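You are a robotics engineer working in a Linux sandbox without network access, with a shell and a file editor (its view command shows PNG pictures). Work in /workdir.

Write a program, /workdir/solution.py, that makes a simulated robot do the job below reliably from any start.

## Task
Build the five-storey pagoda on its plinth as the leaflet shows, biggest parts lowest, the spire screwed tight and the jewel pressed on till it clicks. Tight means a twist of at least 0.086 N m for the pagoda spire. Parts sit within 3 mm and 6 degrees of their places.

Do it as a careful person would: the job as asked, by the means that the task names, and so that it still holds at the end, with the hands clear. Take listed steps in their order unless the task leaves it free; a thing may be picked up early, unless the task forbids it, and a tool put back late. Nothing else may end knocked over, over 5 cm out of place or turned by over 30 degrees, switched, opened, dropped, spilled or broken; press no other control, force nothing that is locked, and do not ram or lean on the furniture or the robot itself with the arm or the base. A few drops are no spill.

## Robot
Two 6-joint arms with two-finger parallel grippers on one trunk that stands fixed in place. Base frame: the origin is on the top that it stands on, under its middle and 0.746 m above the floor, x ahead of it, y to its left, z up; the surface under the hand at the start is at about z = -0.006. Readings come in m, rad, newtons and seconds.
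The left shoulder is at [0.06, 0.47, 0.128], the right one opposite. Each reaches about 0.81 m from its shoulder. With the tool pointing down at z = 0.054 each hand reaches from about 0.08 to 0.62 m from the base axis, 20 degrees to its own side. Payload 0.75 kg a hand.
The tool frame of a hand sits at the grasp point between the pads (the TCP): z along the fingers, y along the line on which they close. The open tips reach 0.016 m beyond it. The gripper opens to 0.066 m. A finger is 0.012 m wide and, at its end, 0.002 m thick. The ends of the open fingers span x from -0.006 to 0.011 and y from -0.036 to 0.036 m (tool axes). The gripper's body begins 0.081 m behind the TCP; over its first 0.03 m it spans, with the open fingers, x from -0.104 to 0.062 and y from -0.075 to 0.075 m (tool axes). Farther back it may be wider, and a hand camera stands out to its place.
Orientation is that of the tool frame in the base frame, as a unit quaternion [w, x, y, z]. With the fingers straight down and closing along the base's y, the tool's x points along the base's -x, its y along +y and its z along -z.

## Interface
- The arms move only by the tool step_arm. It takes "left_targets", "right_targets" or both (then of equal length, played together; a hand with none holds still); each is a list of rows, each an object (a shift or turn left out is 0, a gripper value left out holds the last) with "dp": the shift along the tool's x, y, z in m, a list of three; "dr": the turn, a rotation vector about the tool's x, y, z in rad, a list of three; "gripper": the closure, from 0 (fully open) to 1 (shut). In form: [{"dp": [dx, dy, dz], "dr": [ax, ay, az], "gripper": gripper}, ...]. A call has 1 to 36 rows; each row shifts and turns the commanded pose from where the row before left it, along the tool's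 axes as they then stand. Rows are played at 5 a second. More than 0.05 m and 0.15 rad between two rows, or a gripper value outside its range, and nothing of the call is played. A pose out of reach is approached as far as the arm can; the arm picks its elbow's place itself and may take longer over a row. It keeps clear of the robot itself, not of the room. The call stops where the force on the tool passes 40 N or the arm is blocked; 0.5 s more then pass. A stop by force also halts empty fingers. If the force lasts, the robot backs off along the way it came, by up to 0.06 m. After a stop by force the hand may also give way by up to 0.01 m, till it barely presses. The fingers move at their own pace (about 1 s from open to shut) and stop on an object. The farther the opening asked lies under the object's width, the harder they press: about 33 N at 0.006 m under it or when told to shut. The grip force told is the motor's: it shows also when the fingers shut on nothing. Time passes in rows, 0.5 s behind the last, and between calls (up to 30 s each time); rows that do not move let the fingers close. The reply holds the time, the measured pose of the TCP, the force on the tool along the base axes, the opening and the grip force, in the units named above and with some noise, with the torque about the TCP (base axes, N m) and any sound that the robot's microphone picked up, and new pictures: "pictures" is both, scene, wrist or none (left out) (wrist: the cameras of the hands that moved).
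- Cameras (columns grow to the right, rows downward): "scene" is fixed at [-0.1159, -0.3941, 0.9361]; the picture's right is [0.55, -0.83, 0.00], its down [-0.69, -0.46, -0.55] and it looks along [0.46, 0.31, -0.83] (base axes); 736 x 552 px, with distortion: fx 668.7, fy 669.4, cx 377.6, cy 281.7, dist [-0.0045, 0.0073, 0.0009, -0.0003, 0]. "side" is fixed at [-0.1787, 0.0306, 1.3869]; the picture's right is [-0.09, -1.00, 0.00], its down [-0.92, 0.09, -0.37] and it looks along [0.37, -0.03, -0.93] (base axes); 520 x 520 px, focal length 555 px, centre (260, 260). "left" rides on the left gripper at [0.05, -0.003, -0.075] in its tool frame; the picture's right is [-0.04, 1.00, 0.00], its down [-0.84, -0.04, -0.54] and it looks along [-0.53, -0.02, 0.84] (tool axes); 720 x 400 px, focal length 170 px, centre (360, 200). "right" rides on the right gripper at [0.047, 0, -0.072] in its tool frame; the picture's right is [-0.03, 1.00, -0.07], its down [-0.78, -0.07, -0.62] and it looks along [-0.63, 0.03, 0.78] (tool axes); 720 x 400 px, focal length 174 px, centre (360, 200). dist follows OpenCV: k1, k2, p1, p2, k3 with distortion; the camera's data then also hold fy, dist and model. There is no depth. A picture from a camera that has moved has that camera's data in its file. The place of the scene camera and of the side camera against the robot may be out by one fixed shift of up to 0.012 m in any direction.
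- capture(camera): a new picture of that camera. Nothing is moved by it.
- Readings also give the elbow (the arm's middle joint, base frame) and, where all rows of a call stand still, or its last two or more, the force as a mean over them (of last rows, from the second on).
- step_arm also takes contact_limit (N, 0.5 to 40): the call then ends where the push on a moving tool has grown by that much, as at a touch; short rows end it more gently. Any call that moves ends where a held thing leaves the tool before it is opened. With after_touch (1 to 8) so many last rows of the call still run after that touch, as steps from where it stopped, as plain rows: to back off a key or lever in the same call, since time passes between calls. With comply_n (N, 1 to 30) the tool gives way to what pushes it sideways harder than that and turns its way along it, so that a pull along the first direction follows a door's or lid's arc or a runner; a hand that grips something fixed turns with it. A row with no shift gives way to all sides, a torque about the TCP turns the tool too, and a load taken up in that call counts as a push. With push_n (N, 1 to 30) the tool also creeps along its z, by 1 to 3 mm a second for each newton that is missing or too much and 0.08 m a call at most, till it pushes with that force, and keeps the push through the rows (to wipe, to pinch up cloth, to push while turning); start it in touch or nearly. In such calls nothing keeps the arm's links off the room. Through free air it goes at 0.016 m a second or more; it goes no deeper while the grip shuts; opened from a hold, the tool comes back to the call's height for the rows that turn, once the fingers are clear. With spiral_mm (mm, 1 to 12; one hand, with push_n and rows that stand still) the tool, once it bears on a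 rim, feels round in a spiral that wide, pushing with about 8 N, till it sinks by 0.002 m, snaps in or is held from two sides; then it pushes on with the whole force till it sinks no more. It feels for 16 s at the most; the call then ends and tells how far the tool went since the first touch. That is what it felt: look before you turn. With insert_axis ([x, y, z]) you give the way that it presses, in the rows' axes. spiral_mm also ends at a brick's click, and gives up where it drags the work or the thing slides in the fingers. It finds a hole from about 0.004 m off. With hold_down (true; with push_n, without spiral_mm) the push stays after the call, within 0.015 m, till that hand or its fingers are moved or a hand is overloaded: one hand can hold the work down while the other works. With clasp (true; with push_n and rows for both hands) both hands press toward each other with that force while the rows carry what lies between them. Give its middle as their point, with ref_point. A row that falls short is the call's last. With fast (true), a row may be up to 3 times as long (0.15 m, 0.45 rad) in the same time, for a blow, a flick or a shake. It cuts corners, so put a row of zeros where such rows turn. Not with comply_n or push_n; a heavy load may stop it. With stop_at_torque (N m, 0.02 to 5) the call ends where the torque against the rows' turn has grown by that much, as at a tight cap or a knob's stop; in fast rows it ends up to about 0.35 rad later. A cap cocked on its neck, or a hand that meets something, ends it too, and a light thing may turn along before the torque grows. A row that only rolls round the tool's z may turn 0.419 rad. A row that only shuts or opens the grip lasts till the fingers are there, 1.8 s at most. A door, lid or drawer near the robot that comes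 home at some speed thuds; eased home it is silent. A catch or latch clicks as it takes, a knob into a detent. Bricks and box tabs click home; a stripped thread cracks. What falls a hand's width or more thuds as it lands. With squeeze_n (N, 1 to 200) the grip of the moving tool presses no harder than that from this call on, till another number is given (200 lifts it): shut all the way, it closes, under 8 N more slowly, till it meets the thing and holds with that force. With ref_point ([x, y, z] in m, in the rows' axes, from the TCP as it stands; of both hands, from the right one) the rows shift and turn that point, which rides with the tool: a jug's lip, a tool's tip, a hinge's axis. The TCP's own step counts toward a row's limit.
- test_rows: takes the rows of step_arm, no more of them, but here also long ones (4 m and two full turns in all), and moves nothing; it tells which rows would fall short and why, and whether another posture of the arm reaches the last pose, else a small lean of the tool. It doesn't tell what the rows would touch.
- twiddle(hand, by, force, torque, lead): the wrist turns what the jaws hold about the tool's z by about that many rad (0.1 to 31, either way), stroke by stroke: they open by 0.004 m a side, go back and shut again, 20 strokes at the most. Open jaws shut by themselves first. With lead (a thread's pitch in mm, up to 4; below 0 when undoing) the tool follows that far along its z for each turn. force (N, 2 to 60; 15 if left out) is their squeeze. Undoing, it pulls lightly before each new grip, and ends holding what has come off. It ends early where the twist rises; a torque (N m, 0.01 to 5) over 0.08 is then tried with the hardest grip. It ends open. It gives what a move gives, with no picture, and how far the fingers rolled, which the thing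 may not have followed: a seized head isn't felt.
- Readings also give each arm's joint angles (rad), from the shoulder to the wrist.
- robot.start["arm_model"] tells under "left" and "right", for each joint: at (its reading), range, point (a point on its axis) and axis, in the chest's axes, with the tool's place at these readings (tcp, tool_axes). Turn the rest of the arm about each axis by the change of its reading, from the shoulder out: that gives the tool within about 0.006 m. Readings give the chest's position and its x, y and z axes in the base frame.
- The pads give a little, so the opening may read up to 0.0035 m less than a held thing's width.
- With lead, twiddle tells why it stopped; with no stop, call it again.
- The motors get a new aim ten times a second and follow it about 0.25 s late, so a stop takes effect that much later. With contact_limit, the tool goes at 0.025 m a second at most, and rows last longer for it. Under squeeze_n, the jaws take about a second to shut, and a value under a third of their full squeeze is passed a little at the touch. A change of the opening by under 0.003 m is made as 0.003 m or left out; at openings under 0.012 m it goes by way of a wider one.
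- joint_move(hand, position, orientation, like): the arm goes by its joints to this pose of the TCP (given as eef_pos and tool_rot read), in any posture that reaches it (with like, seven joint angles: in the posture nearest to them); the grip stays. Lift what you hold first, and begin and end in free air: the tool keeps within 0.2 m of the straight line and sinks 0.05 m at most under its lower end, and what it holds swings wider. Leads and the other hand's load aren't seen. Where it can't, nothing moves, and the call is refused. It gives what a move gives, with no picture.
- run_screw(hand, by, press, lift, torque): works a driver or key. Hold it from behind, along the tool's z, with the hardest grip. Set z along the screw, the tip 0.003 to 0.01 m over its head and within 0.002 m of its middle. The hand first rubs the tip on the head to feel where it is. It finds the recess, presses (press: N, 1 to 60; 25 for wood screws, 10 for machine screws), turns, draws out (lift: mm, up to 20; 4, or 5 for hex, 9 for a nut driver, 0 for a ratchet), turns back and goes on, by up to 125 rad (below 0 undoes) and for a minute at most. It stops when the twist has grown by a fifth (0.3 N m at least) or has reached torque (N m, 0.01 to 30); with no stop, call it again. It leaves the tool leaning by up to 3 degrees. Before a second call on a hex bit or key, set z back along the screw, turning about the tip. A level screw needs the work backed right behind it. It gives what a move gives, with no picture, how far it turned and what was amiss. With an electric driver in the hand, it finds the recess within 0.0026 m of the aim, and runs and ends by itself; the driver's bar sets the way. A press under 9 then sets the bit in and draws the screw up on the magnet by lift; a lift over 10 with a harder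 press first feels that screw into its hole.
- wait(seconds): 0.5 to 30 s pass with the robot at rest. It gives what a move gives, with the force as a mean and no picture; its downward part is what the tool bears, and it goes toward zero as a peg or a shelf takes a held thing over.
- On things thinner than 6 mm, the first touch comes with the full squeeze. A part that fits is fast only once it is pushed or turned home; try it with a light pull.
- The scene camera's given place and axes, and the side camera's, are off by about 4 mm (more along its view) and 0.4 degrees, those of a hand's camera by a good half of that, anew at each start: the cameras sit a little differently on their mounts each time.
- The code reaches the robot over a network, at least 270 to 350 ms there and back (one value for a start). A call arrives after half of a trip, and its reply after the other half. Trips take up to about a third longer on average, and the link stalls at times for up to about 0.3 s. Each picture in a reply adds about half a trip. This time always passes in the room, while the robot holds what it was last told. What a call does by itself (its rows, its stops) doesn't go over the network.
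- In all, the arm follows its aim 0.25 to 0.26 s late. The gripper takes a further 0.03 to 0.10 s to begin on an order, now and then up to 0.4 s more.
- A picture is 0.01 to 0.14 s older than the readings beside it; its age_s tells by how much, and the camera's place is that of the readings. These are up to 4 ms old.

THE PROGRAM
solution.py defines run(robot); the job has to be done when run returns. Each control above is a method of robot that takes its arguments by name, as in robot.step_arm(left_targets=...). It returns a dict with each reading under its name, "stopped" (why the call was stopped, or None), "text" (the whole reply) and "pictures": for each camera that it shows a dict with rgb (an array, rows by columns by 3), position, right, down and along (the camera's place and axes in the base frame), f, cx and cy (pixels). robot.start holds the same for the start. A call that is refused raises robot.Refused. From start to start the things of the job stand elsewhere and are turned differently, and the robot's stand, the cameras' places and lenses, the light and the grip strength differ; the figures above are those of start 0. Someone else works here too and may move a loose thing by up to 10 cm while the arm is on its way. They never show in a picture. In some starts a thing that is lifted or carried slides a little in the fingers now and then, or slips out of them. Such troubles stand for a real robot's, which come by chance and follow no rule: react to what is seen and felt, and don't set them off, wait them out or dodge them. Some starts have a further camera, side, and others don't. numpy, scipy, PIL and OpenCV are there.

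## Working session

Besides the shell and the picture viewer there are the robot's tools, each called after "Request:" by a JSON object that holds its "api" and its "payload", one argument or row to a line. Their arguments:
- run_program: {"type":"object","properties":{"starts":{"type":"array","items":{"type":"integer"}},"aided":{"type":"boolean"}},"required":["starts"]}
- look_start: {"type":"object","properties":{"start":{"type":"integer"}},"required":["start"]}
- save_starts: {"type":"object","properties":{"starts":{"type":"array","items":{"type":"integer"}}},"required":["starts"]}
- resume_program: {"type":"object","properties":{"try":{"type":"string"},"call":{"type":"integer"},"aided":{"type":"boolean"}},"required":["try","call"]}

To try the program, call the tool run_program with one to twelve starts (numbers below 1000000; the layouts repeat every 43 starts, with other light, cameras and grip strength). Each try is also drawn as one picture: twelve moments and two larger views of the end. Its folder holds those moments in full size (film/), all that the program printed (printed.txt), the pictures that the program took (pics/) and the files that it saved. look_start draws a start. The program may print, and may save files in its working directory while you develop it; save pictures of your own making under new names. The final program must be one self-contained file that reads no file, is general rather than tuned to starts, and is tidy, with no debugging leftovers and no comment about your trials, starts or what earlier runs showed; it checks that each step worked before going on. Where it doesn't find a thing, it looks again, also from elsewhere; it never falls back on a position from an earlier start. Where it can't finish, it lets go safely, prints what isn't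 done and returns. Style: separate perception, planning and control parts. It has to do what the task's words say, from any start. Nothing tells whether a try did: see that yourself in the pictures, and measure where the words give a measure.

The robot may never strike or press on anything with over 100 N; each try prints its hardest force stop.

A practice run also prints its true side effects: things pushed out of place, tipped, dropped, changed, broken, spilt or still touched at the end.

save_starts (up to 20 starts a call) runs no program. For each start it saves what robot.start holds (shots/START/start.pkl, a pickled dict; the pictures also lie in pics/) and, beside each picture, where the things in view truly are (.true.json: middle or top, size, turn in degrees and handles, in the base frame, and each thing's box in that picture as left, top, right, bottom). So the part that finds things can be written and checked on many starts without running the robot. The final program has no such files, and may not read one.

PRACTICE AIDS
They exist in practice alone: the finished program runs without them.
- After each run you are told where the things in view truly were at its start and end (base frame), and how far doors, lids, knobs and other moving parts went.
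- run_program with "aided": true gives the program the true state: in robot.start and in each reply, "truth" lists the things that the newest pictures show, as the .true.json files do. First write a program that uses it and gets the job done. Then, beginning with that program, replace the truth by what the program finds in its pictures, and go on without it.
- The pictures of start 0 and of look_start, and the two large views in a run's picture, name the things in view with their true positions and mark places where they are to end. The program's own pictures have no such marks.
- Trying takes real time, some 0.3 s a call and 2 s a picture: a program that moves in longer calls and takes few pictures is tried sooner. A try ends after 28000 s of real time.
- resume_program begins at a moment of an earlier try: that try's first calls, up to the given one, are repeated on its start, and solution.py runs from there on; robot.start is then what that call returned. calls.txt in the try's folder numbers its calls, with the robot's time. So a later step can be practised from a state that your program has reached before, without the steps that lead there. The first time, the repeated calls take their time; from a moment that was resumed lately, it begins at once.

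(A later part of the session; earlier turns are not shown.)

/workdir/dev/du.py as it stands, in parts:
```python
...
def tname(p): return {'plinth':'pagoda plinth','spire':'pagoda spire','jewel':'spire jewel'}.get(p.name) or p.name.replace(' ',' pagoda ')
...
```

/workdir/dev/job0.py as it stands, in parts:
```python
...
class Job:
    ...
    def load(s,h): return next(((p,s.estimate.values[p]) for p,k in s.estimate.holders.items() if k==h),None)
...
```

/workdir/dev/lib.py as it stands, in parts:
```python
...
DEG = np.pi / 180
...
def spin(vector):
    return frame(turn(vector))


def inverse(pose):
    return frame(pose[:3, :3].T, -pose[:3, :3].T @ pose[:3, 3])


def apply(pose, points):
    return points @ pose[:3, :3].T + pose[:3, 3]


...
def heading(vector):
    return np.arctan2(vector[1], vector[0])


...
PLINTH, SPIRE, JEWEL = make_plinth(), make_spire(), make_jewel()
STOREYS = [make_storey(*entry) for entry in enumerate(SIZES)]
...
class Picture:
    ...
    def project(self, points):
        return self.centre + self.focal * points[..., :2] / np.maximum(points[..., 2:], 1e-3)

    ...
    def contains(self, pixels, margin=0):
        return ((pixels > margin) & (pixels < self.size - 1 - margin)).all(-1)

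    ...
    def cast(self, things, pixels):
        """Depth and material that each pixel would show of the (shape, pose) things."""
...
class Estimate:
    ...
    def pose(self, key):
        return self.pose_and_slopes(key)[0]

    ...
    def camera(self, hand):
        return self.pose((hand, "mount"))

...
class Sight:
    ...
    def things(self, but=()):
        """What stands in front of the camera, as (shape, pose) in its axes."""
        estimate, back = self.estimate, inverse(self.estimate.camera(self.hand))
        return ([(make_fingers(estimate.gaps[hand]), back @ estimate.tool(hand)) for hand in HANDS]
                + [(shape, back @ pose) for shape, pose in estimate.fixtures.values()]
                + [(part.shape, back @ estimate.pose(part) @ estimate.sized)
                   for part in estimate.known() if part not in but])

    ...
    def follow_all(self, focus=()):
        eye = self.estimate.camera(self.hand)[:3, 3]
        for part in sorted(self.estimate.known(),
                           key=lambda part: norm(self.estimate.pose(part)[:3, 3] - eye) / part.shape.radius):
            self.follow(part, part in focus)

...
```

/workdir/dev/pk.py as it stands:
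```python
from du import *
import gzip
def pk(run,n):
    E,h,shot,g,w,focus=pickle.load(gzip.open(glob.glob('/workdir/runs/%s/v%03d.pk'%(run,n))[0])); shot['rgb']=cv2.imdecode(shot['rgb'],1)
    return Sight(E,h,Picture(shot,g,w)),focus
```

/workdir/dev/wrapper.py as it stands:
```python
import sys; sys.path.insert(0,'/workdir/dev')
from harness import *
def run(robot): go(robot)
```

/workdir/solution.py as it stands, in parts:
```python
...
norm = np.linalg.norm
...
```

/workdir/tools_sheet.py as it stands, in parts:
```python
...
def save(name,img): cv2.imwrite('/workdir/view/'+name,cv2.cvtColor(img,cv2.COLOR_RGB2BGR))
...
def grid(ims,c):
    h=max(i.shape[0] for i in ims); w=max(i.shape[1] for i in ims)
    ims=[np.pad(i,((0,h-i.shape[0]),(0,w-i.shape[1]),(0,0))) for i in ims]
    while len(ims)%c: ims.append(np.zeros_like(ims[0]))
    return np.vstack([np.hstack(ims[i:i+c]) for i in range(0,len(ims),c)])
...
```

Request:
{"api": "run_program", "payload": {
  "starts": [67,71,73,75,77,78,83,85,200,201,202,203]
}}

```text
start 67: the program ran to its end; ended at 1375 s after 571 calls; force stops 0; side effects: none; picture: runs/040_start67/film.png
truly, at the start (base frame, m): pagoda plinth middle [0.317, 0.058, 0.006], turned -94.0 degrees; biggest pagoda storey middle [0.404, -0.258, 0.027], turned -60.0 degrees; biggest pagoda roof middle [0.334, 0.226, 0.009], turned 71.0 degrees; big pagoda storey middle [0.224, -0.043, 0.023], turned -94.0 degrees; big pagoda roof middle [0.508, 0.323, 0.009], turned -16.0 degrees; medium pagoda storey middle [0.185, -0.146, 0.023], turned 20.0 degrees; medium pagoda roof middle [0.467, 0.204, 0.009], turned 68.0 degrees; small pagoda storey middle [0.289, -0.057, 0.023], turned 69.0 degrees; small pagoda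 roof middle [0.399, 0.36, 0.009], turned 72.0 degrees; smallest pagoda storey middle [0.294, -0.211, 0.024], turned 82.0 degrees; smallest pagoda roof middle [0.372, -0.082, 0.009], turned 82.0 degrees; pagoda spire middle [0.247, -0.316, 0.0], turned -108.0 degrees; spire jewel middle [0.118, -0.265, -0.002], turned 145.0 degrees; storey board middle [0.308, -0.165, -0.001], turned -96.0 degrees; roof board middle [0.423, 0.284, -0.004], turned -109.0 degrees; pagoda leaflet middle [0.626, 0.002, 0.124], turned -103.0 degrees
truly, at the end (base frame, m): pagoda plinth middle [0.317, 0.058, 0.006], turned -94.0 degrees; biggest pagoda storey middle [0.317, 0.058, 0.04], turned -5.0 degrees; biggest pagoda roof middle [0.317, 0.058, 0.049], turned -5.0 degrees; big pagoda storey middle [0.317, 0.058, 0.082], turned -95.0 degrees; big pagoda roof middle [0.317, 0.058, 0.088], turned -96.0 degrees; medium pagoda storey middle [0.317, 0.058, 0.121], turned 86.0 degrees; medium pagoda roof middle [0.317, 0.059, 0.127], turned -5.0 degrees; small pagoda storey middle [0.317, 0.058, 0.16], turned 86.0 degrees; small pagoda roof middle [0.316, 0.058, 0.166], turned -5.0 degrees; smallest pagoda storey middle [0.316, 0.058, 0.2], turned 176.0 degrees; smallest pagoda roof middle [0.316, 0.058, 0.205], turned 85.0 degrees; pagoda spire middle [0.316, 0.058, 0.248], turned -72.0 degrees; spire jewel middle [0.316, 0.058, 0.285], turned -121.0 degrees; roof board middle [0.423, 0.284, -0.004], turned -109.0 degrees; storey board middle [0.308, -0.165, -0.001], turned -96.0 degrees
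Trying to put the spire on: the spire wasn't seen to sit on the tower.
The pagoda is built.

start 71: the program ran to its end; ended at 1436 s after 594 calls; force stops 0; side effects: none; picture: runs/040_start71/film.png
truly, at the start (base frame, m): pagoda plinth middle [0.26, -0.012, 0.011], turned -98.0 degrees; biggest pagoda storey middle [0.338, -0.166, 0.031], turned 25.0 degrees; biggest pagoda roof middle [0.427, 0.327, 0.014], turned -84.0 degrees; big pagoda storey middle [0.462, -0.265, 0.027], turned 77.0 degrees; big pagoda roof middle [0.301, 0.172, 0.014], turned 95.0 degrees; medium pagoda storey middle [0.359, -0.32, 0.027], turned 128.0 degrees; medium pagoda roof middle [0.44, 0.177, 0.014], turned 97.0 degrees; small pagoda storey middle [0.436, -0.346, 0.027], turned -111.0 degrees; small pagoda roof middle [0.155, 0.294, 0.006], turned -133.0 degrees; smallest pagoda storey middle [0.244, -0.205, 0.029], turned -149.0 degrees; smallest pagoda roof middle [0.431, -0.159, 0.013], turned 8.0 degrees; pagoda spire middle [0.391, -0.416, 0.004], turned -100.0 degrees; spire jewel middle [0.295, -0.423, 0.003], turned 84.0 degrees; storey board middle [0.362, -0.254, 0.004], turned -86.0 degrees; roof board middle [0.37, 0.24, 0.001], turned -86.0 degrees; pagoda leaflet middle [0.637, -0.025, 0.129], turned -88.0 degrees
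truly, at the end (base frame, m): pagoda plinth middle [0.26, -0.011, 0.011], turned -98.0 degrees; biggest pagoda storey middle [0.26, -0.012, 0.044], turned 81.0 degrees; biggest pagoda roof middle [0.26, -0.012, 0.054], turned 171.0 degrees; big pagoda storey middle [0.26, -0.012, 0.087], turned 81.0 degrees; big pagoda roof middle [0.26, -0.012, 0.093], turned -9.0 degrees; medium pagoda storey middle [0.26, -0.012, 0.126], turned 172.0 degrees; medium pagoda roof middle [0.26, -0.012, 0.132], turned 80.0 degrees; small pagoda storey middle [0.26, -0.012, 0.165], turned -8.0 degrees; small pagoda roof middle [0.26, -0.012, 0.171], turned 82.0 degrees; smallest pagoda storey middle [0.26, -0.012, 0.206], turned -98.0 degrees; smallest pagoda roof middle [0.26, -0.012, 0.21], turned 81.0 degrees; pagoda spire middle [0.26, -0.012, 0.254], turned 174.0 degrees; spire jewel middle [0.26, -0.012, 0.29], turned -53.0 degrees; storey board middle [0.362, -0.254, 0.004], turned -86.0 degrees; roof board middle [0.37, 0.24, 0.001], turned -86.0 degrees
Trying to put the small storey on: the small storey wasn't seen to sit on the tower.
The pagoda is built.

start 73: the program ran to its end; ended at 1490 s after 609 calls; force stops 0; side effects: none; picture: runs/040_start73/film.png
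truly, at the start (base frame, m): pagoda plinth middle [0.378, 0.052, 0.009], turned 12.0 degrees; biggest pagoda storey middle [0.27, -0.206, 0.031], turned -67.0 degrees; biggest pagoda roof middle [0.337, 0.421, 0.011], turned -60.0 degrees; big pagoda storey middle [0.395, -0.281, 0.027], turned -79.0 degrees; big pagoda roof middle [0.361, 0.271, 0.011], turned 100.0 degrees; medium pagoda storey middle [0.228, -0.129, 0.027], turned -125.0 degrees; medium pagoda roof middle [0.244, 0.19, 0.011], turned -72.0 degrees; small pagoda storey middle [0.33, -0.081, 0.027], turned 91.0 degrees; small pagoda roof middle [0.205, 0.347, 0.011], turned 103.0 degrees; smallest pagoda storey middle [0.355, -0.192, 0.028], turned -75.0 degrees; smallest pagoda roof middle [0.422, -0.099, 0.011], turned -96.0 degrees; pagoda spire middle [0.545, -0.271, 0.003], turned 94.0 degrees; spire jewel middle [0.252, -0.314, 0.011], turned 2.0 degrees; storey board middle [0.346, -0.184, 0.002], turned -84.0 degrees; pagoda leaflet middle [0.603, 0.1, 0.126], turned -81.0 degrees; roof board middle [0.303, 0.285, -0.003], turned -82.0 degrees
truly, at the end (base frame, m): pagoda plinth middle [0.378, 0.052, 0.009], turned 12.0 degrees; biggest pagoda storey middle [0.378, 0.052, 0.045], turned -79.0 degrees; biggest pagoda roof middle [0.377, 0.052, 0.055], turned -170.0 degrees; big pagoda storey middle [0.378, 0.052, 0.09], turned -79.0 degrees; big pagoda roof middle [0.378, 0.052, 0.096], turned 10.0 degrees; medium pagoda storey middle [0.378, 0.052, 0.131], turned -168.0 degrees; medium pagoda roof middle [0.378, 0.052, 0.138], turned -77.0 degrees; small pagoda storey middle [0.378, 0.052, 0.173], turned -168.0 degrees; small pagoda roof middle [0.378, 0.052, 0.179], turned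 -168.0 degrees; smallest pagoda storey middle [0.378, 0.052, 0.216], turned -78.0 degrees; smallest pagoda roof middle [0.379, 0.052, 0.221], turned 11.0 degrees; pagoda spire middle [0.378, 0.052, 0.267], turned 61.0 degrees; spire jewel middle [0.378, 0.052, 0.305], turned -76.0 degrees; roof board middle [0.303, 0.285, -0.003], turned -82.0 degrees; storey board middle [0.346, -0.184, 0.002], turned -84.0 degrees
The pagoda is built.

start 75: the program ran to its end; ended at 1361 s after 591 calls; force stops 0; side effects: none; picture: runs/040_start75/film.png
truly, at the start (base frame, m): pagoda plinth middle [0.314, 0.062, 0.005], turned -109.0 degrees; biggest pagoda storey middle [0.239, -0.206, 0.026], turned -95.0 degrees; biggest pagoda roof middle [0.448, 0.409, 0.008], turned -98.0 degrees; big pagoda storey middle [0.441, -0.199, 0.022], turned 148.0 degrees; big pagoda roof middle [0.425, 0.259, 0.008], turned -15.0 degrees; medium pagoda storey middle [0.252, -0.082, 0.022], turned -17.0 degrees; medium pagoda roof middle [0.303, 0.283, 0.008], turned 79.0 degrees; small pagoda storey middle [0.32, -0.232, 0.022], turned 129.0 degrees; small pagoda roof middle [0.307, 0.43, 0.008], turned -68.0 degrees; smallest pagoda storey middle [0.386, -0.266, 0.023], turned 96.0 degrees; smallest pagoda roof middle [0.393, -0.104, 0.007], turned 157.0 degrees; pagoda spire middle [0.334, -0.353, -0.001], turned -17.0 degrees; spire jewel middle [0.163, -0.277, -0.003], turned -71.0 degrees; storey board middle [0.335, -0.184, -0.002], turned -95.0 degrees; pagoda leaflet middle [0.622, 0.014, 0.123], turned -98.0 degrees; roof board middle [0.382, 0.346, -0.005], turned -99.0 degrees
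truly, at the end (base frame, m): pagoda plinth middle [0.314, 0.062, 0.005], turned -109.0 degrees; biggest pagoda storey middle [0.314, 0.062, 0.039], turned -110.0 degrees; biggest pagoda roof middle [0.314, 0.062, 0.049], turned -111.0 degrees; big pagoda storey middle [0.314, 0.062, 0.082], turned 159.0 degrees; big pagoda roof middle [0.315, 0.062, 0.088], turned -20.0 degrees; medium pagoda storey middle [0.315, 0.062, 0.121], turned 70.0 degrees; medium pagoda roof middle [0.315, 0.062, 0.127], turned 68.0 degrees; small pagoda storey middle [0.315, 0.062, 0.161], turned -110.0 degrees; small pagoda roof middle [0.315, 0.062, 0.167], turned -113.0 degrees; smallest pagoda storey middle [0.314, 0.063, 0.202], turned 70.0 degrees; smallest pagoda roof middle [0.314, 0.063, 0.206], turned 161.0 degrees; pagoda spire middle [0.314, 0.063, 0.25], turned -15.0 degrees; spire jewel middle [0.314, 0.063, 0.287], turned -79.0 degrees; roof board middle [0.382, 0.346, -0.005], turned -99.0 degrees; storey board middle [0.335, -0.184, -0.002], turned -95.0 degrees
Trying to put the smallest storey on: the smallest storey is not where it was.
The pagoda is built.

start 77: the program ran to its end; ended at 1449 s after 606 calls; force stops 0; side effects: none; picture: runs/040_start77/film.png
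truly, at the start (base frame, m): pagoda plinth middle [0.304, 0.018, 0.007], turned 120.0 degrees; biggest pagoda storey middle [0.431, -0.3, 0.028], turned 21.0 degrees; biggest pagoda roof middle [0.472, 0.365, 0.01], turned -47.0 degrees; big pagoda storey middle [0.221, -0.274, 0.024], turned -88.0 degrees; big pagoda roof middle [0.31, 0.198, 0.01], turned 87.0 degrees; medium pagoda storey middle [0.241, -0.128, 0.024], turned 10.0 degrees; medium pagoda roof middle [0.436, 0.17, 0.01], turned -99.0 degrees; small pagoda storey middle [0.305, -0.174, 0.024], turned 4.0 degrees; small pagoda roof middle [0.201, 0.333, 0.006], turned -41.0 degrees; smallest pagoda storey middle [0.282, -0.266, 0.026], turned -117.0 degrees; smallest pagoda roof middle [0.402, -0.151, 0.009], turned 84.0 degrees; pagoda spire middle [0.374, -0.345, 0.008], turned 140.0 degrees; spire jewel middle [0.21, -0.324, 0.006], turned 89.0 degrees; storey board middle [0.325, -0.241, 0.0], turned -95.0 degrees; roof board middle [0.384, 0.277, -0.004], turned -95.0 degrees; pagoda leaflet middle [0.624, 0.008, 0.125], turned -93.0 degrees
truly, at the end (base frame, m): pagoda plinth middle [0.304, 0.018, 0.007], turned 120.0 degrees; biggest pagoda storey middle [0.304, 0.018, 0.041], turned 29.0 degrees; biggest pagoda roof middle [0.304, 0.018, 0.051], turned -61.0 degrees; big pagoda storey middle [0.304, 0.017, 0.085], turned -61.0 degrees; big pagoda roof middle [0.304, 0.017, 0.091], turned 29.0 degrees; medium pagoda storey middle [0.304, 0.017, 0.125], turned 30.0 degrees; medium pagoda roof middle [0.305, 0.017, 0.131], turned 120.0 degrees; small pagoda storey middle [0.305, 0.017, 0.165], turned 30.0 degrees; small pagoda roof middle [0.305, 0.018, 0.172], turned 29.0 degrees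; smallest pagoda storey middle [0.305, 0.018, 0.207], turned -61.0 degrees; smallest pagoda roof middle [0.305, 0.018, 0.212], turned 28.0 degrees; pagoda spire middle [0.305, 0.018, 0.256], turned -9.0 degrees; spire jewel middle [0.305, 0.018, 0.294], turned 166.0 degrees; roof board middle [0.384, 0.277, -0.004], turned -95.0 degrees; storey board middle [0.325, -0.241, 0.0], turned -95.0 degrees
The pagoda is built.

start 78: the program ran to its end; ended at 1793 s after 776 calls; force stops 0; side effects: none; picture: runs/040_start78/film.png
truly, at the start (base frame, m): pagoda plinth middle [0.271, 0.092, 0.011], turned 81.0 degrees; biggest pagoda storey middle [0.217, -0.13, 0.032], turned 157.0 degrees; biggest pagoda roof middle [0.45, 0.406, 0.013], turned -137.0 degrees; big pagoda storey middle [0.281, -0.262, 0.028], turned -70.0 degrees; big pagoda roof middle [0.438, 0.21, 0.013], turned 169.0 degrees; medium pagoda storey middle [0.445, -0.227, 0.028], turned -13.0 degrees; medium pagoda roof middle [0.288, 0.247, 0.013], turned 41.0 degrees; small pagoda storey middle [0.356, -0.188, 0.028], turned -22.0 degrees; small pagoda roof middle [0.211, 0.4, 0.01], turned -100.0 degrees; smallest pagoda storey middle [0.348, -0.249, 0.029], turned 0.0 degrees; smallest pagoda roof middle [0.317, -0.07, 0.013], turned 75.0 degrees; pagoda spire middle [0.428, -0.295, 0.012], turned 31.0 degrees; spire jewel middle [0.179, -0.3, 0.003], turned 91.0 degrees; storey board middle [0.344, -0.164, 0.004], turned -89.0 degrees; pagoda leaflet middle [0.622, 0.035, 0.128], turned -94.0 degrees; roof board middle [0.373, 0.321, 0.0], turned -99.0 degrees
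truly, at the end (base frame, m): pagoda plinth middle [0.271, 0.092, 0.011], turned 81.0 degrees; biggest pagoda storey middle [0.271, 0.092, 0.045], turned 171.0 degrees; biggest pagoda roof middle [0.271, 0.093, 0.055], turned 171.0 degrees; big pagoda storey middle [0.271, 0.093, 0.089], turned -9.0 degrees; big pagoda roof middle [0.271, 0.093, 0.096], turned 82.0 degrees; medium pagoda storey middle [0.271, 0.093, 0.13], turned -8.0 degrees; medium pagoda roof middle [0.271, 0.093, 0.136], turned -10.0 degrees; small pagoda storey middle [0.271, 0.093, 0.17], turned 82.0 degrees; small pagoda roof middle [0.271, 0.093, 0.176], turned 171.0 degrees; smallest pagoda storey middle [0.271, 0.093, 0.212], turned -8.0 degrees; smallest pagoda roof middle [0.271, 0.094, 0.217], turned -8.0 degrees; pagoda spire middle [0.271, 0.093, 0.261], turned -150.0 degrees; spire jewel middle [0.271, 0.093, 0.299], turned -53.0 degrees; roof board middle [0.373, 0.321, 0.0], turned -99.0 degrees; storey board middle [0.343, -0.164, 0.004], turned -89.0 degrees
Trying to put the jewel on: the jewel didn't go on.
Trying to put the jewel on: the jewel wasn't seen to sit on the tower.
The pagoda is built.

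start 83: the program ran to its end; ended at 1422 s after 582 calls; force stops 0; side effects: none; picture: runs/040_start83/film.png
truly, at the start (base frame, m): pagoda plinth middle [0.357, 0.037, 0.008], turned 117.0 degrees; biggest pagoda storey middle [0.177, -0.19, 0.03], turned -123.0 degrees; biggest pagoda roof middle [0.3, 0.235, 0.011], turned 89.0 degrees; big pagoda storey middle [0.205, -0.344, 0.024], turned -157.0 degrees; big pagoda roof middle [0.463, 0.358, 0.011], turned 5.0 degrees; medium pagoda storey middle [0.217, -0.056, 0.026], turned -123.0 degrees; medium pagoda roof middle [0.445, 0.212, 0.011], turned 3.0 degrees; small pagoda storey middle [0.301, -0.123, 0.026], turned 58.0 degrees; small pagoda roof middle [0.294, 0.371, 0.011], turned 96.0 degrees; smallest pagoda storey middle [0.342, -0.279, 0.028], turned -137.0 degrees; smallest pagoda roof middle [0.404, -0.114, 0.011], turned -117.0 degrees; pagoda spire middle [0.298, -0.322, 0.01], turned 96.0 degrees; spire jewel middle [0.136, -0.303, 0.008], turned -173.0 degrees; storey board middle [0.292, -0.2, 0.001], turned -103.0 degrees; pagoda leaflet middle [0.602, -0.004, 0.126], turned -99.0 degrees; roof board middle [0.394, 0.281, -0.003], turned -103.0 degrees
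truly, at the end (base frame, m): pagoda plinth middle [0.357, 0.037, 0.008], turned 117.0 degrees; biggest pagoda storey middle [0.357, 0.037, 0.044], turned -154.0 degrees; biggest pagoda roof middle [0.357, 0.038, 0.054], turned 26.0 degrees; big pagoda storey middle [0.357, 0.038, 0.089], turned 26.0 degrees; big pagoda roof middle [0.357, 0.038, 0.096], turned -64.0 degrees; medium pagoda storey middle [0.357, 0.038, 0.13], turned -154.0 degrees; medium pagoda roof middle [0.357, 0.038, 0.137], turned 25.0 degrees; small pagoda storey middle [0.357, 0.038, 0.172], turned 26.0 degrees; small pagoda roof middle [0.357, 0.038, 0.178], turned 25.0 degrees; smallest pagoda storey middle [0.357, 0.038, 0.214], turned -64.0 degrees; smallest pagoda roof middle [0.358, 0.038, 0.219], turned 26.0 degrees; pagoda spire middle [0.357, 0.038, 0.265], turned 115.0 degrees; spire jewel middle [0.357, 0.038, 0.304], turned -103.0 degrees; roof board middle [0.394, 0.281, -0.003], turned -103.0 degrees; storey board middle [0.291, -0.2, 0.001], turned -103.0 degrees
The pagoda is built.

start 85: the program ran to its end; ended at 1514 s after 612 calls; force stops 0; side effects: none; picture: runs/040_start85/film.png
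truly, at the start (base frame, m): pagoda plinth middle [0.24, 0.093, 0.011], turned 74.0 degrees; biggest pagoda storey middle [0.417, -0.197, 0.032], turned 96.0 degrees; biggest pagoda roof middle [0.427, 0.378, 0.013], turned -21.0 degrees; big pagoda storey middle [0.202, -0.184, 0.028], turned 67.0 degrees; big pagoda roof middle [0.25, 0.269, 0.013], turned -24.0 degrees; medium pagoda storey middle [0.209, -0.088, 0.028], turned 90.0 degrees; medium pagoda roof middle [0.371, 0.215, 0.013], turned 61.0 degrees; small pagoda storey middle [0.307, -0.05, 0.028], turned 66.0 degrees; small pagoda roof middle [0.278, 0.435, 0.013], turned -83.0 degrees; smallest pagoda storey middle [0.283, -0.146, 0.03], turned 8.0 degrees; smallest pagoda roof middle [0.39, -0.073, 0.013], turned 90.0 degrees; pagoda spire middle [0.387, -0.263, 0.012], turned 116.0 degrees; spire jewel middle [0.137, -0.266, 0.003], turned 0.0 degrees; roof board middle [0.348, 0.319, 0.0], turned -112.0 degrees; pagoda leaflet middle [0.59, 0.076, 0.128], turned -94.0 degrees; storey board middle [0.312, -0.161, 0.004], turned -93.0 degrees
truly, at the end (base frame, m): pagoda plinth middle [0.24, 0.093, 0.011], turned 74.0 degrees; biggest pagoda storey middle [0.24, 0.093, 0.046], turned 163.0 degrees; biggest pagoda roof middle [0.24, 0.093, 0.056], turned -107.0 degrees; big pagoda storey middle [0.24, 0.093, 0.091], turned 73.0 degrees; big pagoda roof middle [0.241, 0.093, 0.097], turned -15.0 degrees; medium pagoda storey middle [0.241, 0.093, 0.131], turned 75.0 degrees; medium pagoda roof middle [0.24, 0.093, 0.138], turned -16.0 degrees; small pagoda storey middle [0.241, 0.093, 0.172], turned -13.0 degrees; small pagoda roof middle [0.241, 0.093, 0.178], turned -103.0 degrees; smallest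 pagoda storey middle [0.241, 0.093, 0.214], turned 75.0 degrees; smallest pagoda roof middle [0.241, 0.093, 0.219], turned 75.0 degrees; pagoda spire middle [0.241, 0.093, 0.265], turned 38.0 degrees; spire jewel middle [0.241, 0.093, 0.303], turned -86.0 degrees; roof board middle [0.348, 0.319, 0.0], turned -112.0 degrees; storey board middle [0.312, -0.161, 0.004], turned -93.0 degrees
Trying to put the big roof on: the big roof is not where it was.
Trying to put the big roof on: the big roof is not where it was.
The pagoda is built.

start 200: the program ran to its end; ended at 1372 s after 571 calls; force stops 0; side effects: none; picture: runs/040_start200/film.png
truly, at the start (base frame, m): pagoda plinth middle [0.26, -0.012, 0.011], turned -98.0 degrees; biggest pagoda storey middle [0.338, -0.166, 0.031], turned 25.0 degrees; biggest pagoda roof middle [0.427, 0.327, 0.014], turned -84.0 degrees; big pagoda storey middle [0.462, -0.265, 0.027], turned 77.0 degrees; big pagoda roof middle [0.301, 0.172, 0.014], turned 95.0 degrees; medium pagoda storey middle [0.359, -0.32, 0.027], turned 128.0 degrees; medium pagoda roof middle [0.44, 0.177, 0.014], turned 97.0 degrees; small pagoda storey middle [0.436, -0.346, 0.027], turned -111.0 degrees; small pagoda roof middle [0.155, 0.294, 0.006], turned -133.0 degrees; smallest pagoda storey middle [0.244, -0.205, 0.029], turned -149.0 degrees; smallest pagoda roof middle [0.431, -0.159, 0.013], turned 8.0 degrees; pagoda spire middle [0.391, -0.416, 0.004], turned -100.0 degrees; spire jewel middle [0.295, -0.423, 0.003], turned 84.0 degrees; storey board middle [0.362, -0.254, 0.004], turned -86.0 degrees; roof board middle [0.37, 0.24, 0.001], turned -86.0 degrees; pagoda leaflet middle [0.637, -0.025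, 0.129], turned -88.0 degrees
truly, at the end (base frame, m): pagoda plinth middle [0.26, -0.012, 0.011], turned -98.0 degrees; biggest pagoda storey middle [0.26, -0.011, 0.044], turned 81.0 degrees; biggest pagoda roof middle [0.26, -0.011, 0.054], turned 169.0 degrees; big pagoda storey middle [0.26, -0.011, 0.087], turned 79.0 degrees; big pagoda roof middle [0.26, -0.011, 0.093], turned -10.0 degrees; medium pagoda storey middle [0.26, -0.011, 0.126], turned 171.0 degrees; medium pagoda roof middle [0.26, -0.012, 0.132], turned -10.0 degrees; small pagoda storey middle [0.26, -0.011, 0.165], turned -9.0 degrees; small pagoda roof middle [0.26, -0.011, 0.171], turned 81.0 degrees; smallest pagoda storey middle [0.26, -0.011, 0.206], turned -100.0 degrees; smallest pagoda roof middle [0.26, -0.011, 0.21], turned -10.0 degrees; pagoda spire middle [0.26, -0.011, 0.254], turned 177.0 degrees; spire jewel middle [0.26, -0.011, 0.29], turned -48.0 degrees; storey board middle [0.362, -0.254, 0.004], turned -86.0 degrees; roof board middle [0.37, 0.24, 0.001], turned -86.0 degrees
Trying to put the medium roof on: the medium roof slipped out of the fingers.
The pagoda is built.

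start 201: the program ran to its end; ended at 2108 s after 835 calls; force stops 0; side effects: none; picture: runs/040_start201/film.png
truly, at the start (base frame, m): pagoda plinth middle [0.339, -0.002, 0.015], turned -163.0 degrees; biggest pagoda storey middle [0.315, -0.346, 0.036], turned -130.0 degrees; biggest pagoda roof middle [0.258, 0.181, 0.018], turned 82.0 degrees; big pagoda storey middle [0.154, -0.204, 0.032], turned 86.0 degrees; big pagoda roof middle [0.395, 0.31, 0.018], turned -64.0 degrees; medium pagoda storey middle [0.203, -0.144, 0.032], turned 140.0 degrees; medium pagoda roof middle [0.386, 0.15, 0.018], turned 175.0 degrees; small pagoda storey middle [0.288, -0.144, 0.032], turned 146.0 degrees; small pagoda roof middle [0.173, 0.345, 0.014], turned -112.0 degrees; smallest pagoda storey middle [0.256, -0.229, 0.034], turned -162.0 degrees; smallest pagoda roof middle [0.377, -0.168, 0.017], turned 79.0 degrees; pagoda spire middle [0.189, -0.338, 0.016], turned 145.0 degrees; spire jewel middle [0.125, -0.36, 0.006], turned -133.0 degrees; pagoda leaflet middle [0.575, -0.03, 0.132], turned -99.0 degrees; roof board middle [0.337, 0.247, 0.004], turned -98.0 degrees; storey board middle [0.259, -0.243, 0.007], turned -105.0 degrees
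truly, at the end (base frame, m): pagoda plinth middle [0.339, -0.002, 0.015], turned -163.0 degrees; biggest pagoda storey middle [0.339, -0.002, 0.05], turned -74.0 degrees; biggest pagoda roof middle [0.34, -0.002, 0.06], turned -75.0 degrees; big pagoda storey middle [0.339, -0.002, 0.094], turned 104.0 degrees; big pagoda roof middle [0.34, -0.002, 0.101], turned -75.0 degrees; medium pagoda storey middle [0.34, -0.002, 0.135], turned -165.0 degrees; medium pagoda roof middle [0.34, -0.002, 0.141], turned -167.0 degrees; small pagoda storey middle [0.34, -0.002, 0.176], turned 105.0 degrees; small pagoda roof middle [0.34, -0.002, 0.182], turned 104.0 degrees; smallest pagoda storey middle [0.34, -0.002, 0.218], turned 104.0 degrees; smallest pagoda roof middle [0.34, -0.002, 0.223], turned 13.0 degrees; pagoda spire middle [0.34, -0.002, 0.269], turned -161.0 degrees; spire jewel middle [0.34, -0.002, 0.307], turned -89.0 degrees; storey board middle [0.259, -0.242, 0.007], turned -105.0 degrees; roof board middle [0.337, 0.247, 0.004], turned -98.0 degrees
Trying to put the small roof on: the small roof slipped out of the fingers.
Trying to put the jewel on: the jewel was not found.
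The pagoda is built.

start 202: the program ran to its end; ended at 1673 s after 688 calls; force stops 0; side effects: none; picture: runs/040_start202/film.png
truly, at the start (base frame, m): pagoda plinth middle [0.378, 0.052, 0.009], turned 12.0 degrees; biggest pagoda storey middle [0.27, -0.206, 0.031], turned -67.0 degrees; biggest pagoda roof middle [0.338, 0.421, 0.011], turned -60.0 degrees; big pagoda storey middle [0.395, -0.281, 0.027], turned -79.0 degrees; big pagoda roof middle [0.361, 0.271, 0.011], turned 100.0 degrees; medium pagoda storey middle [0.228, -0.129, 0.027], turned -126.0 degrees; medium pagoda roof middle [0.244, 0.19, 0.011], turned -72.0 degrees; small pagoda storey middle [0.33, -0.081, 0.027], turned 91.0 degrees; small pagoda roof middle [0.205, 0.347, 0.011], turned 103.0 degrees; smallest pagoda storey middle [0.355, -0.193, 0.028], turned -75.0 degrees; smallest pagoda roof middle [0.422, -0.099, 0.011], turned -96.0 degrees; pagoda spire middle [0.545, -0.271, 0.003], turned 94.0 degrees; spire jewel middle [0.252, -0.314, 0.011], turned 2.0 degrees; storey board middle [0.346, -0.184, 0.002], turned -84.0 degrees; roof board middle [0.303, 0.285, -0.003], turned -82.0 degrees; pagoda leaflet middle [0.603, 0.1, 0.126], turned -81.0 degrees
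truly, at the end (base frame, m): pagoda plinth middle [0.378, 0.052, 0.009], turned 12.0 degrees; biggest pagoda storey middle [0.378, 0.052, 0.045], turned -79.0 degrees; biggest pagoda roof middle [0.378, 0.052, 0.055], turned -170.0 degrees; big pagoda storey middle [0.378, 0.052, 0.09], turned -79.0 degrees; big pagoda roof middle [0.378, 0.052, 0.096], turned 102.0 degrees; medium pagoda storey middle [0.378, 0.052, 0.131], turned -167.0 degrees; medium pagoda roof middle [0.378, 0.052, 0.138], turned -77.0 degrees; small pagoda storey middle [0.378, 0.052, 0.173], turned -167.0 degrees; small pagoda roof middle [0.377, 0.052, 0.179], turned -167.0 degrees; smallest pagoda storey middle [0.378, 0.052, 0.216], turned -78.0 degrees; smallest pagoda roof middle [0.378, 0.052, 0.221], turned 11.0 degrees; pagoda spire middle [0.378, 0.052, 0.267], turned 58.0 degrees; spire jewel middle [0.378, 0.052, 0.305], turned -77.0 degrees; roof board middle [0.303, 0.285, -0.003], turned -82.0 degrees; storey board middle [0.346, -0.184, 0.002], turned -84.0 degrees
The pagoda is built.

start 203: the program ran to its end; ended at 1502 s after 595 calls; force stops 0; side effects: none; picture: runs/040_start203/film.png
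truly, at the start (base frame, m): pagoda plinth middle [0.304, 0.106, 0.006], turned -89.0 degrees; biggest pagoda storey middle [0.289, -0.145, 0.028], turned -84.0 degrees; biggest pagoda roof middle [0.446, 0.422, 0.009], turned 16.0 degrees; big pagoda storey middle [0.454, -0.182, 0.024], turned 43.0 degrees; big pagoda roof middle [0.307, 0.289, 0.009], turned -6.0 degrees; medium pagoda storey middle [0.215, -0.08, 0.021], turned 29.0 degrees; medium pagoda roof middle [0.441, 0.271, 0.009], turned 170.0 degrees; small pagoda storey middle [0.288, -0.217, 0.024], turned 172.0 degrees; small pagoda roof middle [0.214, 0.41, 0.006], turned -15.0 degrees; smallest pagoda storey middle [0.364, -0.184, 0.025], turned 46.0 degrees; smallest pagoda roof middle [0.374, -0.056, 0.009], turned 119.0 degrees; pagoda spire middle [0.347, -0.289, 0.0], turned -87.0 degrees; spire jewel middle [0.207, -0.262, -0.002], turned -149.0 degrees; storey board middle [0.369, -0.13, -0.001], turned -87.0 degrees; roof board middle [0.368, 0.354, -0.005], turned -92.0 degrees; pagoda leaflet middle [0.618, 0.109, 0.124], turned -91.0 degrees
truly, at the end (base frame, m): pagoda plinth middle [0.304, 0.106, 0.006], turned -89.0 degrees; biggest pagoda storey middle [0.304, 0.106, 0.041], turned 0.0 degrees; biggest pagoda roof middle [0.304, 0.106, 0.052], turned 180.0 degrees; big pagoda storey middle [0.304, 0.106, 0.086], turned 0.0 degrees; big pagoda roof middle [0.305, 0.106, 0.092], turned -89.0 degrees; medium pagoda storey middle [0.305, 0.106, 0.127], turned -89.0 degrees; medium pagoda roof middle [0.305, 0.106, 0.133], turned 91.0 degrees; small pagoda storey middle [0.305, 0.106, 0.168], turned -89.0 degrees; small pagoda roof middle [0.305, 0.106, 0.174], turned -89.0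 degrees; smallest pagoda storey middle [0.305, 0.106, 0.21], turned 1.0 degrees; smallest pagoda roof middle [0.304, 0.106, 0.215], turned 91.0 degrees; pagoda spire middle [0.305, 0.106, 0.26], turned -160.0 degrees; spire jewel middle [0.305, 0.106, 0.298], turned -148.0 degrees; roof board middle [0.368, 0.354, -0.005], turned -92.0 degrees; storey board middle [0.369, -0.13, -0.001], turned -87.0 degrees
Trying to put the biggest roof on: the biggest roof slipped out of the fingers.
The pagoda is built.
```

View /workdir/runs/040_start78/film.png

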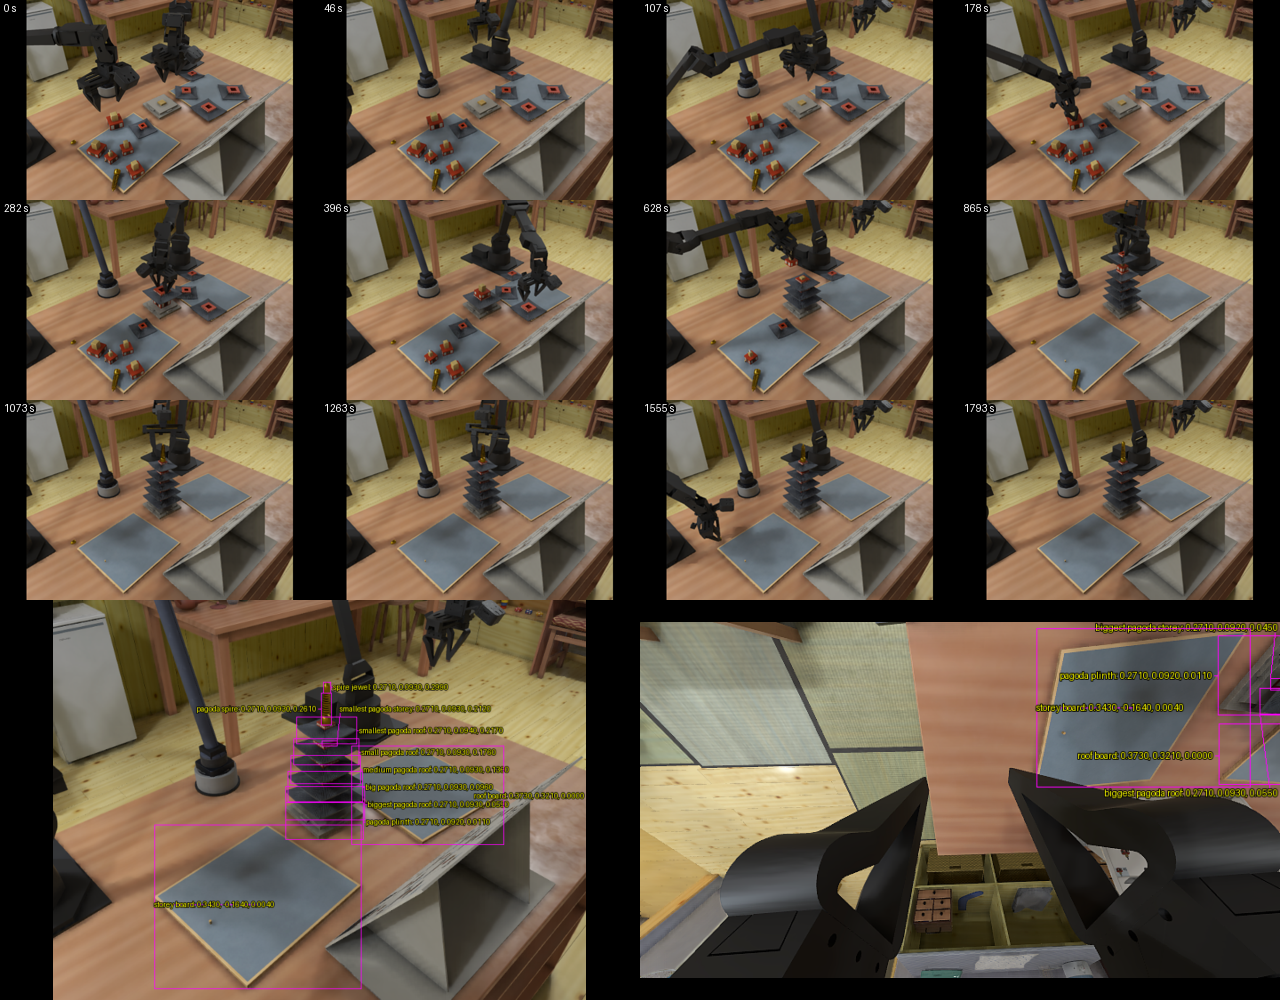

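```bash
cd /workdir && cp solution.py dev/final_040.py; ls runs/040_start78 runs/040_start78/pics | tail -30; ls start0/pics
```

```text
707_right.json
707_right.png
709_right.json
709_right.png
714_right.json
714_right.png
716_right.json
716_right.png
724_right.json
724_right.png
727_right.json
727_right.png
734_right.json
734_right.png
746_right.json
746_right.png
750_right.json
750_right.png
754_left.json
754_left.png
781_left.json
781_left.png
785_left.json
785_left.png
812_left.json
812_left.png
815_left.json
815_left.png
836_left.json
836_left.png
000_left.json
000_left.png
000_right.json
000_right.png
000_scene.json
000_scene.png
000_side.json
000_side.png
```

```bash
cd /workdir && cp dev/wrapper.py solution.py && python3 - <<'P'
import cv2,numpy as np
a=cv2.imread('runs/039_start96/film/06_1335s.png'); print(a.shape)
b=cv2.imread('start0/pics/000_scene.png'); 
import pickle
s=pickle.load(open('shots/0/start.pkl','rb'))
import glob,json
best=[]
for f in glob.glob('runs/040_start7[38]/pics/0[0-4]*.json'):
    j=json.load(open(f))
    if 'position' not in j: 
        continue
    p=np.array(j['position']); al=np.array(j.get('along',j.get('looks_along',[0,0,0])))
    v=np.array([.61,.06,.13])-p; d=np.linalg.norm(v)
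    best.append((v@al/d-d,f))
print(sorted(best)[-3:], j.keys())
src=np.float32([[172,120],[302,56],[337,158],[217,222]]); dst=np.float32([[0,0],[840,0],[840,640],[0,640]])
w=cv2.warpPerspective(a,cv2.getPerspectiveTransform(src,dst),(840,640),flags=cv2.INTER_CUBIC)
ims=[cv2.imread(f[:-5]+'.png') for _,f in sorted(best)[-2:]]
cv2.imwrite('view/s.png',np.hstack([cv2.resize(w,(800,800)),np.vstack(ims)]) if ims else w)
P
```

```text
(400, 640, 3)
[(np.float64(0.5211954627524309), 'runs/040_start78/pics/000_left.json'), (np.float64(0.5454106023240345), 'runs/040_start73/pics/009_left.json'), (np.float64(0.5926448455265503), 'runs/040_start73/pics/035_right.json')] dict_keys(['position', 'right', 'down', 'along', 'f', 'cx', 'cy', 'age_s'])
```

View /workdir/view/s.png

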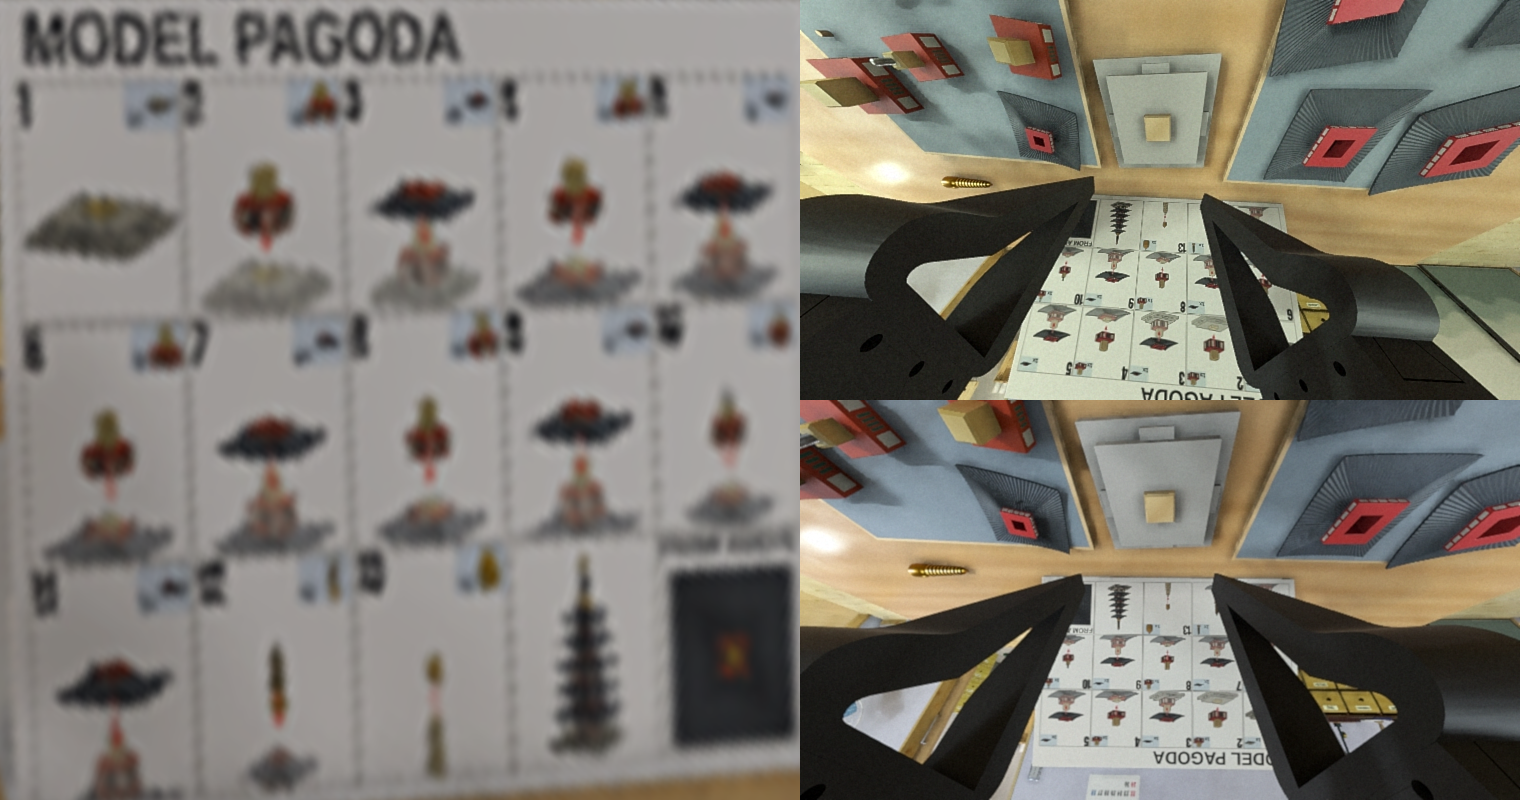

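```bash
cd /workdir/dev && cat > faces.py <<'P'
from pk import *
import rig
rows=[]
best={}
for run in ['039_start93','039_start98','039_start105','039_start86','039_start143']:
    px,_=pickle.load(gzip.open('/workdir/runs/%s/c000.ck'%run)); T=px.T
    for f in sorted(glob.glob('/workdir/runs/%s/v0[0-4]?.pk'%run)):
        S,fo=pk(run,int(f[-6:-3])); E=S.estimate; S.follow_all(fo)
        for p in [PLINTH]+STOREYS:
            if p not in S.seen or tname(p) not in T or p in E.holders: continue
            for k in range(4):
                P_=E.pose(p)@spin(Z*k*np.pi/2); M=inverse(E.camera(S.hand))@P_@E.sized; w=p.width/2
                c=np.array([[w,-w,p.seat],[w,w,p.seat],[w,w,0],[w,-w,0]])
                if p is PLINTH: c=np.array([[.03,-w,.015],[.03,w,.015],[.065,w,.015],[.065,-w,.015]])
                u=S.picture.project(apply(M,c)).astype(np.float32)
                if inverse(M)[0,3]<w or not S.picture.contains(u).all(): continue
                if (S.picture.cast(S.things([p]),u)[0]<apply(M,c)[:,2]).any(): continue
                side=int(round((heading(P_[:,0])/DEG-T[tname(p)]['yaw'])/90))%4; a=cv2.contourArea(u)
                if a>best.get((p.name,side),(0,))[0]:
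                    best[p.name,side]=a,cv2.warpPerspective(np.clip(S.picture.rgb*1.3,0,255).astype(np.uint8),cv2.getPerspectiveTransform(u,np.float32([[0,0],[220,0],[220,110],[0,110]])),(220,110),flags=cv2.INTER_CUBIC)
save('s.png',grid([best.get((p.name,k),(0,np.zeros((110,220,3),np.uint8)))[1] for p in [PLINTH]+STOREYS for k in range(4)],4))
P
python3 faces.py
```

```text
(no output)
```

View /workdir/view/s.png

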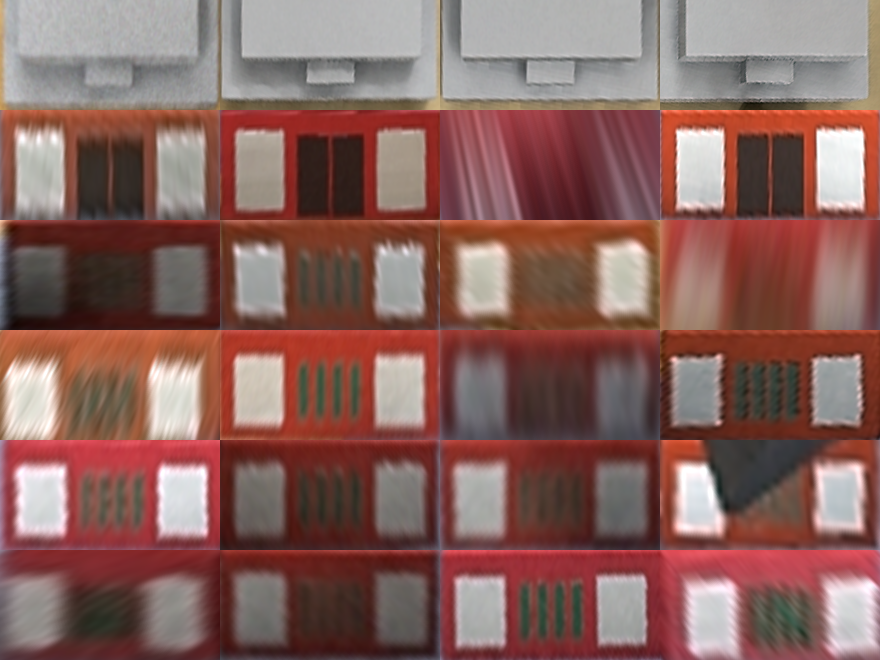

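Request:
{"api": "save_starts", "payload": {
  "starts": [300,301,302,303,304,305,306,307,308,309,310,311,312,313,314,315,316,317,318,319]
}}

```text
shots/300: start.pkl, pics/000_scene.true.json, pics/000_right.true.json, pics/000_left.true.json, pics/000_side.true.json
shots/301: start.pkl, pics/000_scene.true.json, pics/000_right.true.json, pics/000_left.true.json, pics/000_side.true.json
shots/302: start.pkl, pics/000_scene.true.json, pics/000_right.true.json, pics/000_left.true.json, pics/000_side.true.json
shots/303: start.pkl, pics/000_scene.true.json, pics/000_right.true.json, pics/000_left.true.json, pics/000_side.true.json
shots/304: start.pkl, pics/000_scene.true.json, pics/000_right.true.json, pics/000_left.true.json, pics/000_side.true.json
shots/305: start.pkl, pics/000_scene.true.json, pics/000_right.true.json, pics/000_left.true.json, pics/000_side.true.json
shots/306: start.pkl, pics/000_scene.true.json, pics/000_right.true.json, pics/000_left.true.json, pics/000_side.true.json
shots/307: start.pkl, pics/000_scene.true.json, pics/000_right.true.json, pics/000_left.true.json, pics/000_side.true.json
shots/308: start.pkl, pics/000_scene.true.json, pics/000_right.true.json, pics/000_left.true.json, pics/000_side.true.json
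shots/309: start.pkl, pics/000_scene.true.json, pics/000_right.true.json, pics/000_left.true.json, pics/000_side.true.json
shots/310: start.pkl, pics/000_scene.true.json, pics/000_right.true.json, pics/000_left.true.json, pics/000_side.true.json
shots/311: start.pkl, pics/000_scene.true.json, pics/000_right.true.json, pics/000_left.true.json, pics/000_side.true.json
shots/312: start.pkl, pics/000_scene.true.json, pics/000_right.true.json, pics/000_left.true.json, pics/000_side.true.json
shots/313: start.pkl, pics/000_scene.true.json, pics/000_right.true.json, pics/000_left.true.json, pics/000_side.true.json
shots/314: start.pkl, pics/000_scene.true.json, pics/000_right.true.json, pics/000_left.true.json, pics/000_side.true.json
shots/315: start.pkl, pics/000_scene.true.json, pics/000_right.true.json, pics/000_left.true.json, pics/000_side.true.json
shots/316: start.pkl, pics/000_scene.true.json, pics/000_right.true.json, pics/000_left.true.json, pics/000_side.true.json
shots/317: start.pkl, pics/000_scene.true.json, pics/000_right.true.json, pics/000_left.true.json, pics/000_side.true.json
shots/318: start.pkl, pics/000_scene.true.json, pics/000_right.true.json, pics/000_left.true.json, pics/000_side.true.json
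shots/319: start.pkl, pics/000_scene.true.json, pics/000_right.true.json, pics/000_left.true.json, pics/000_side.true.json
```

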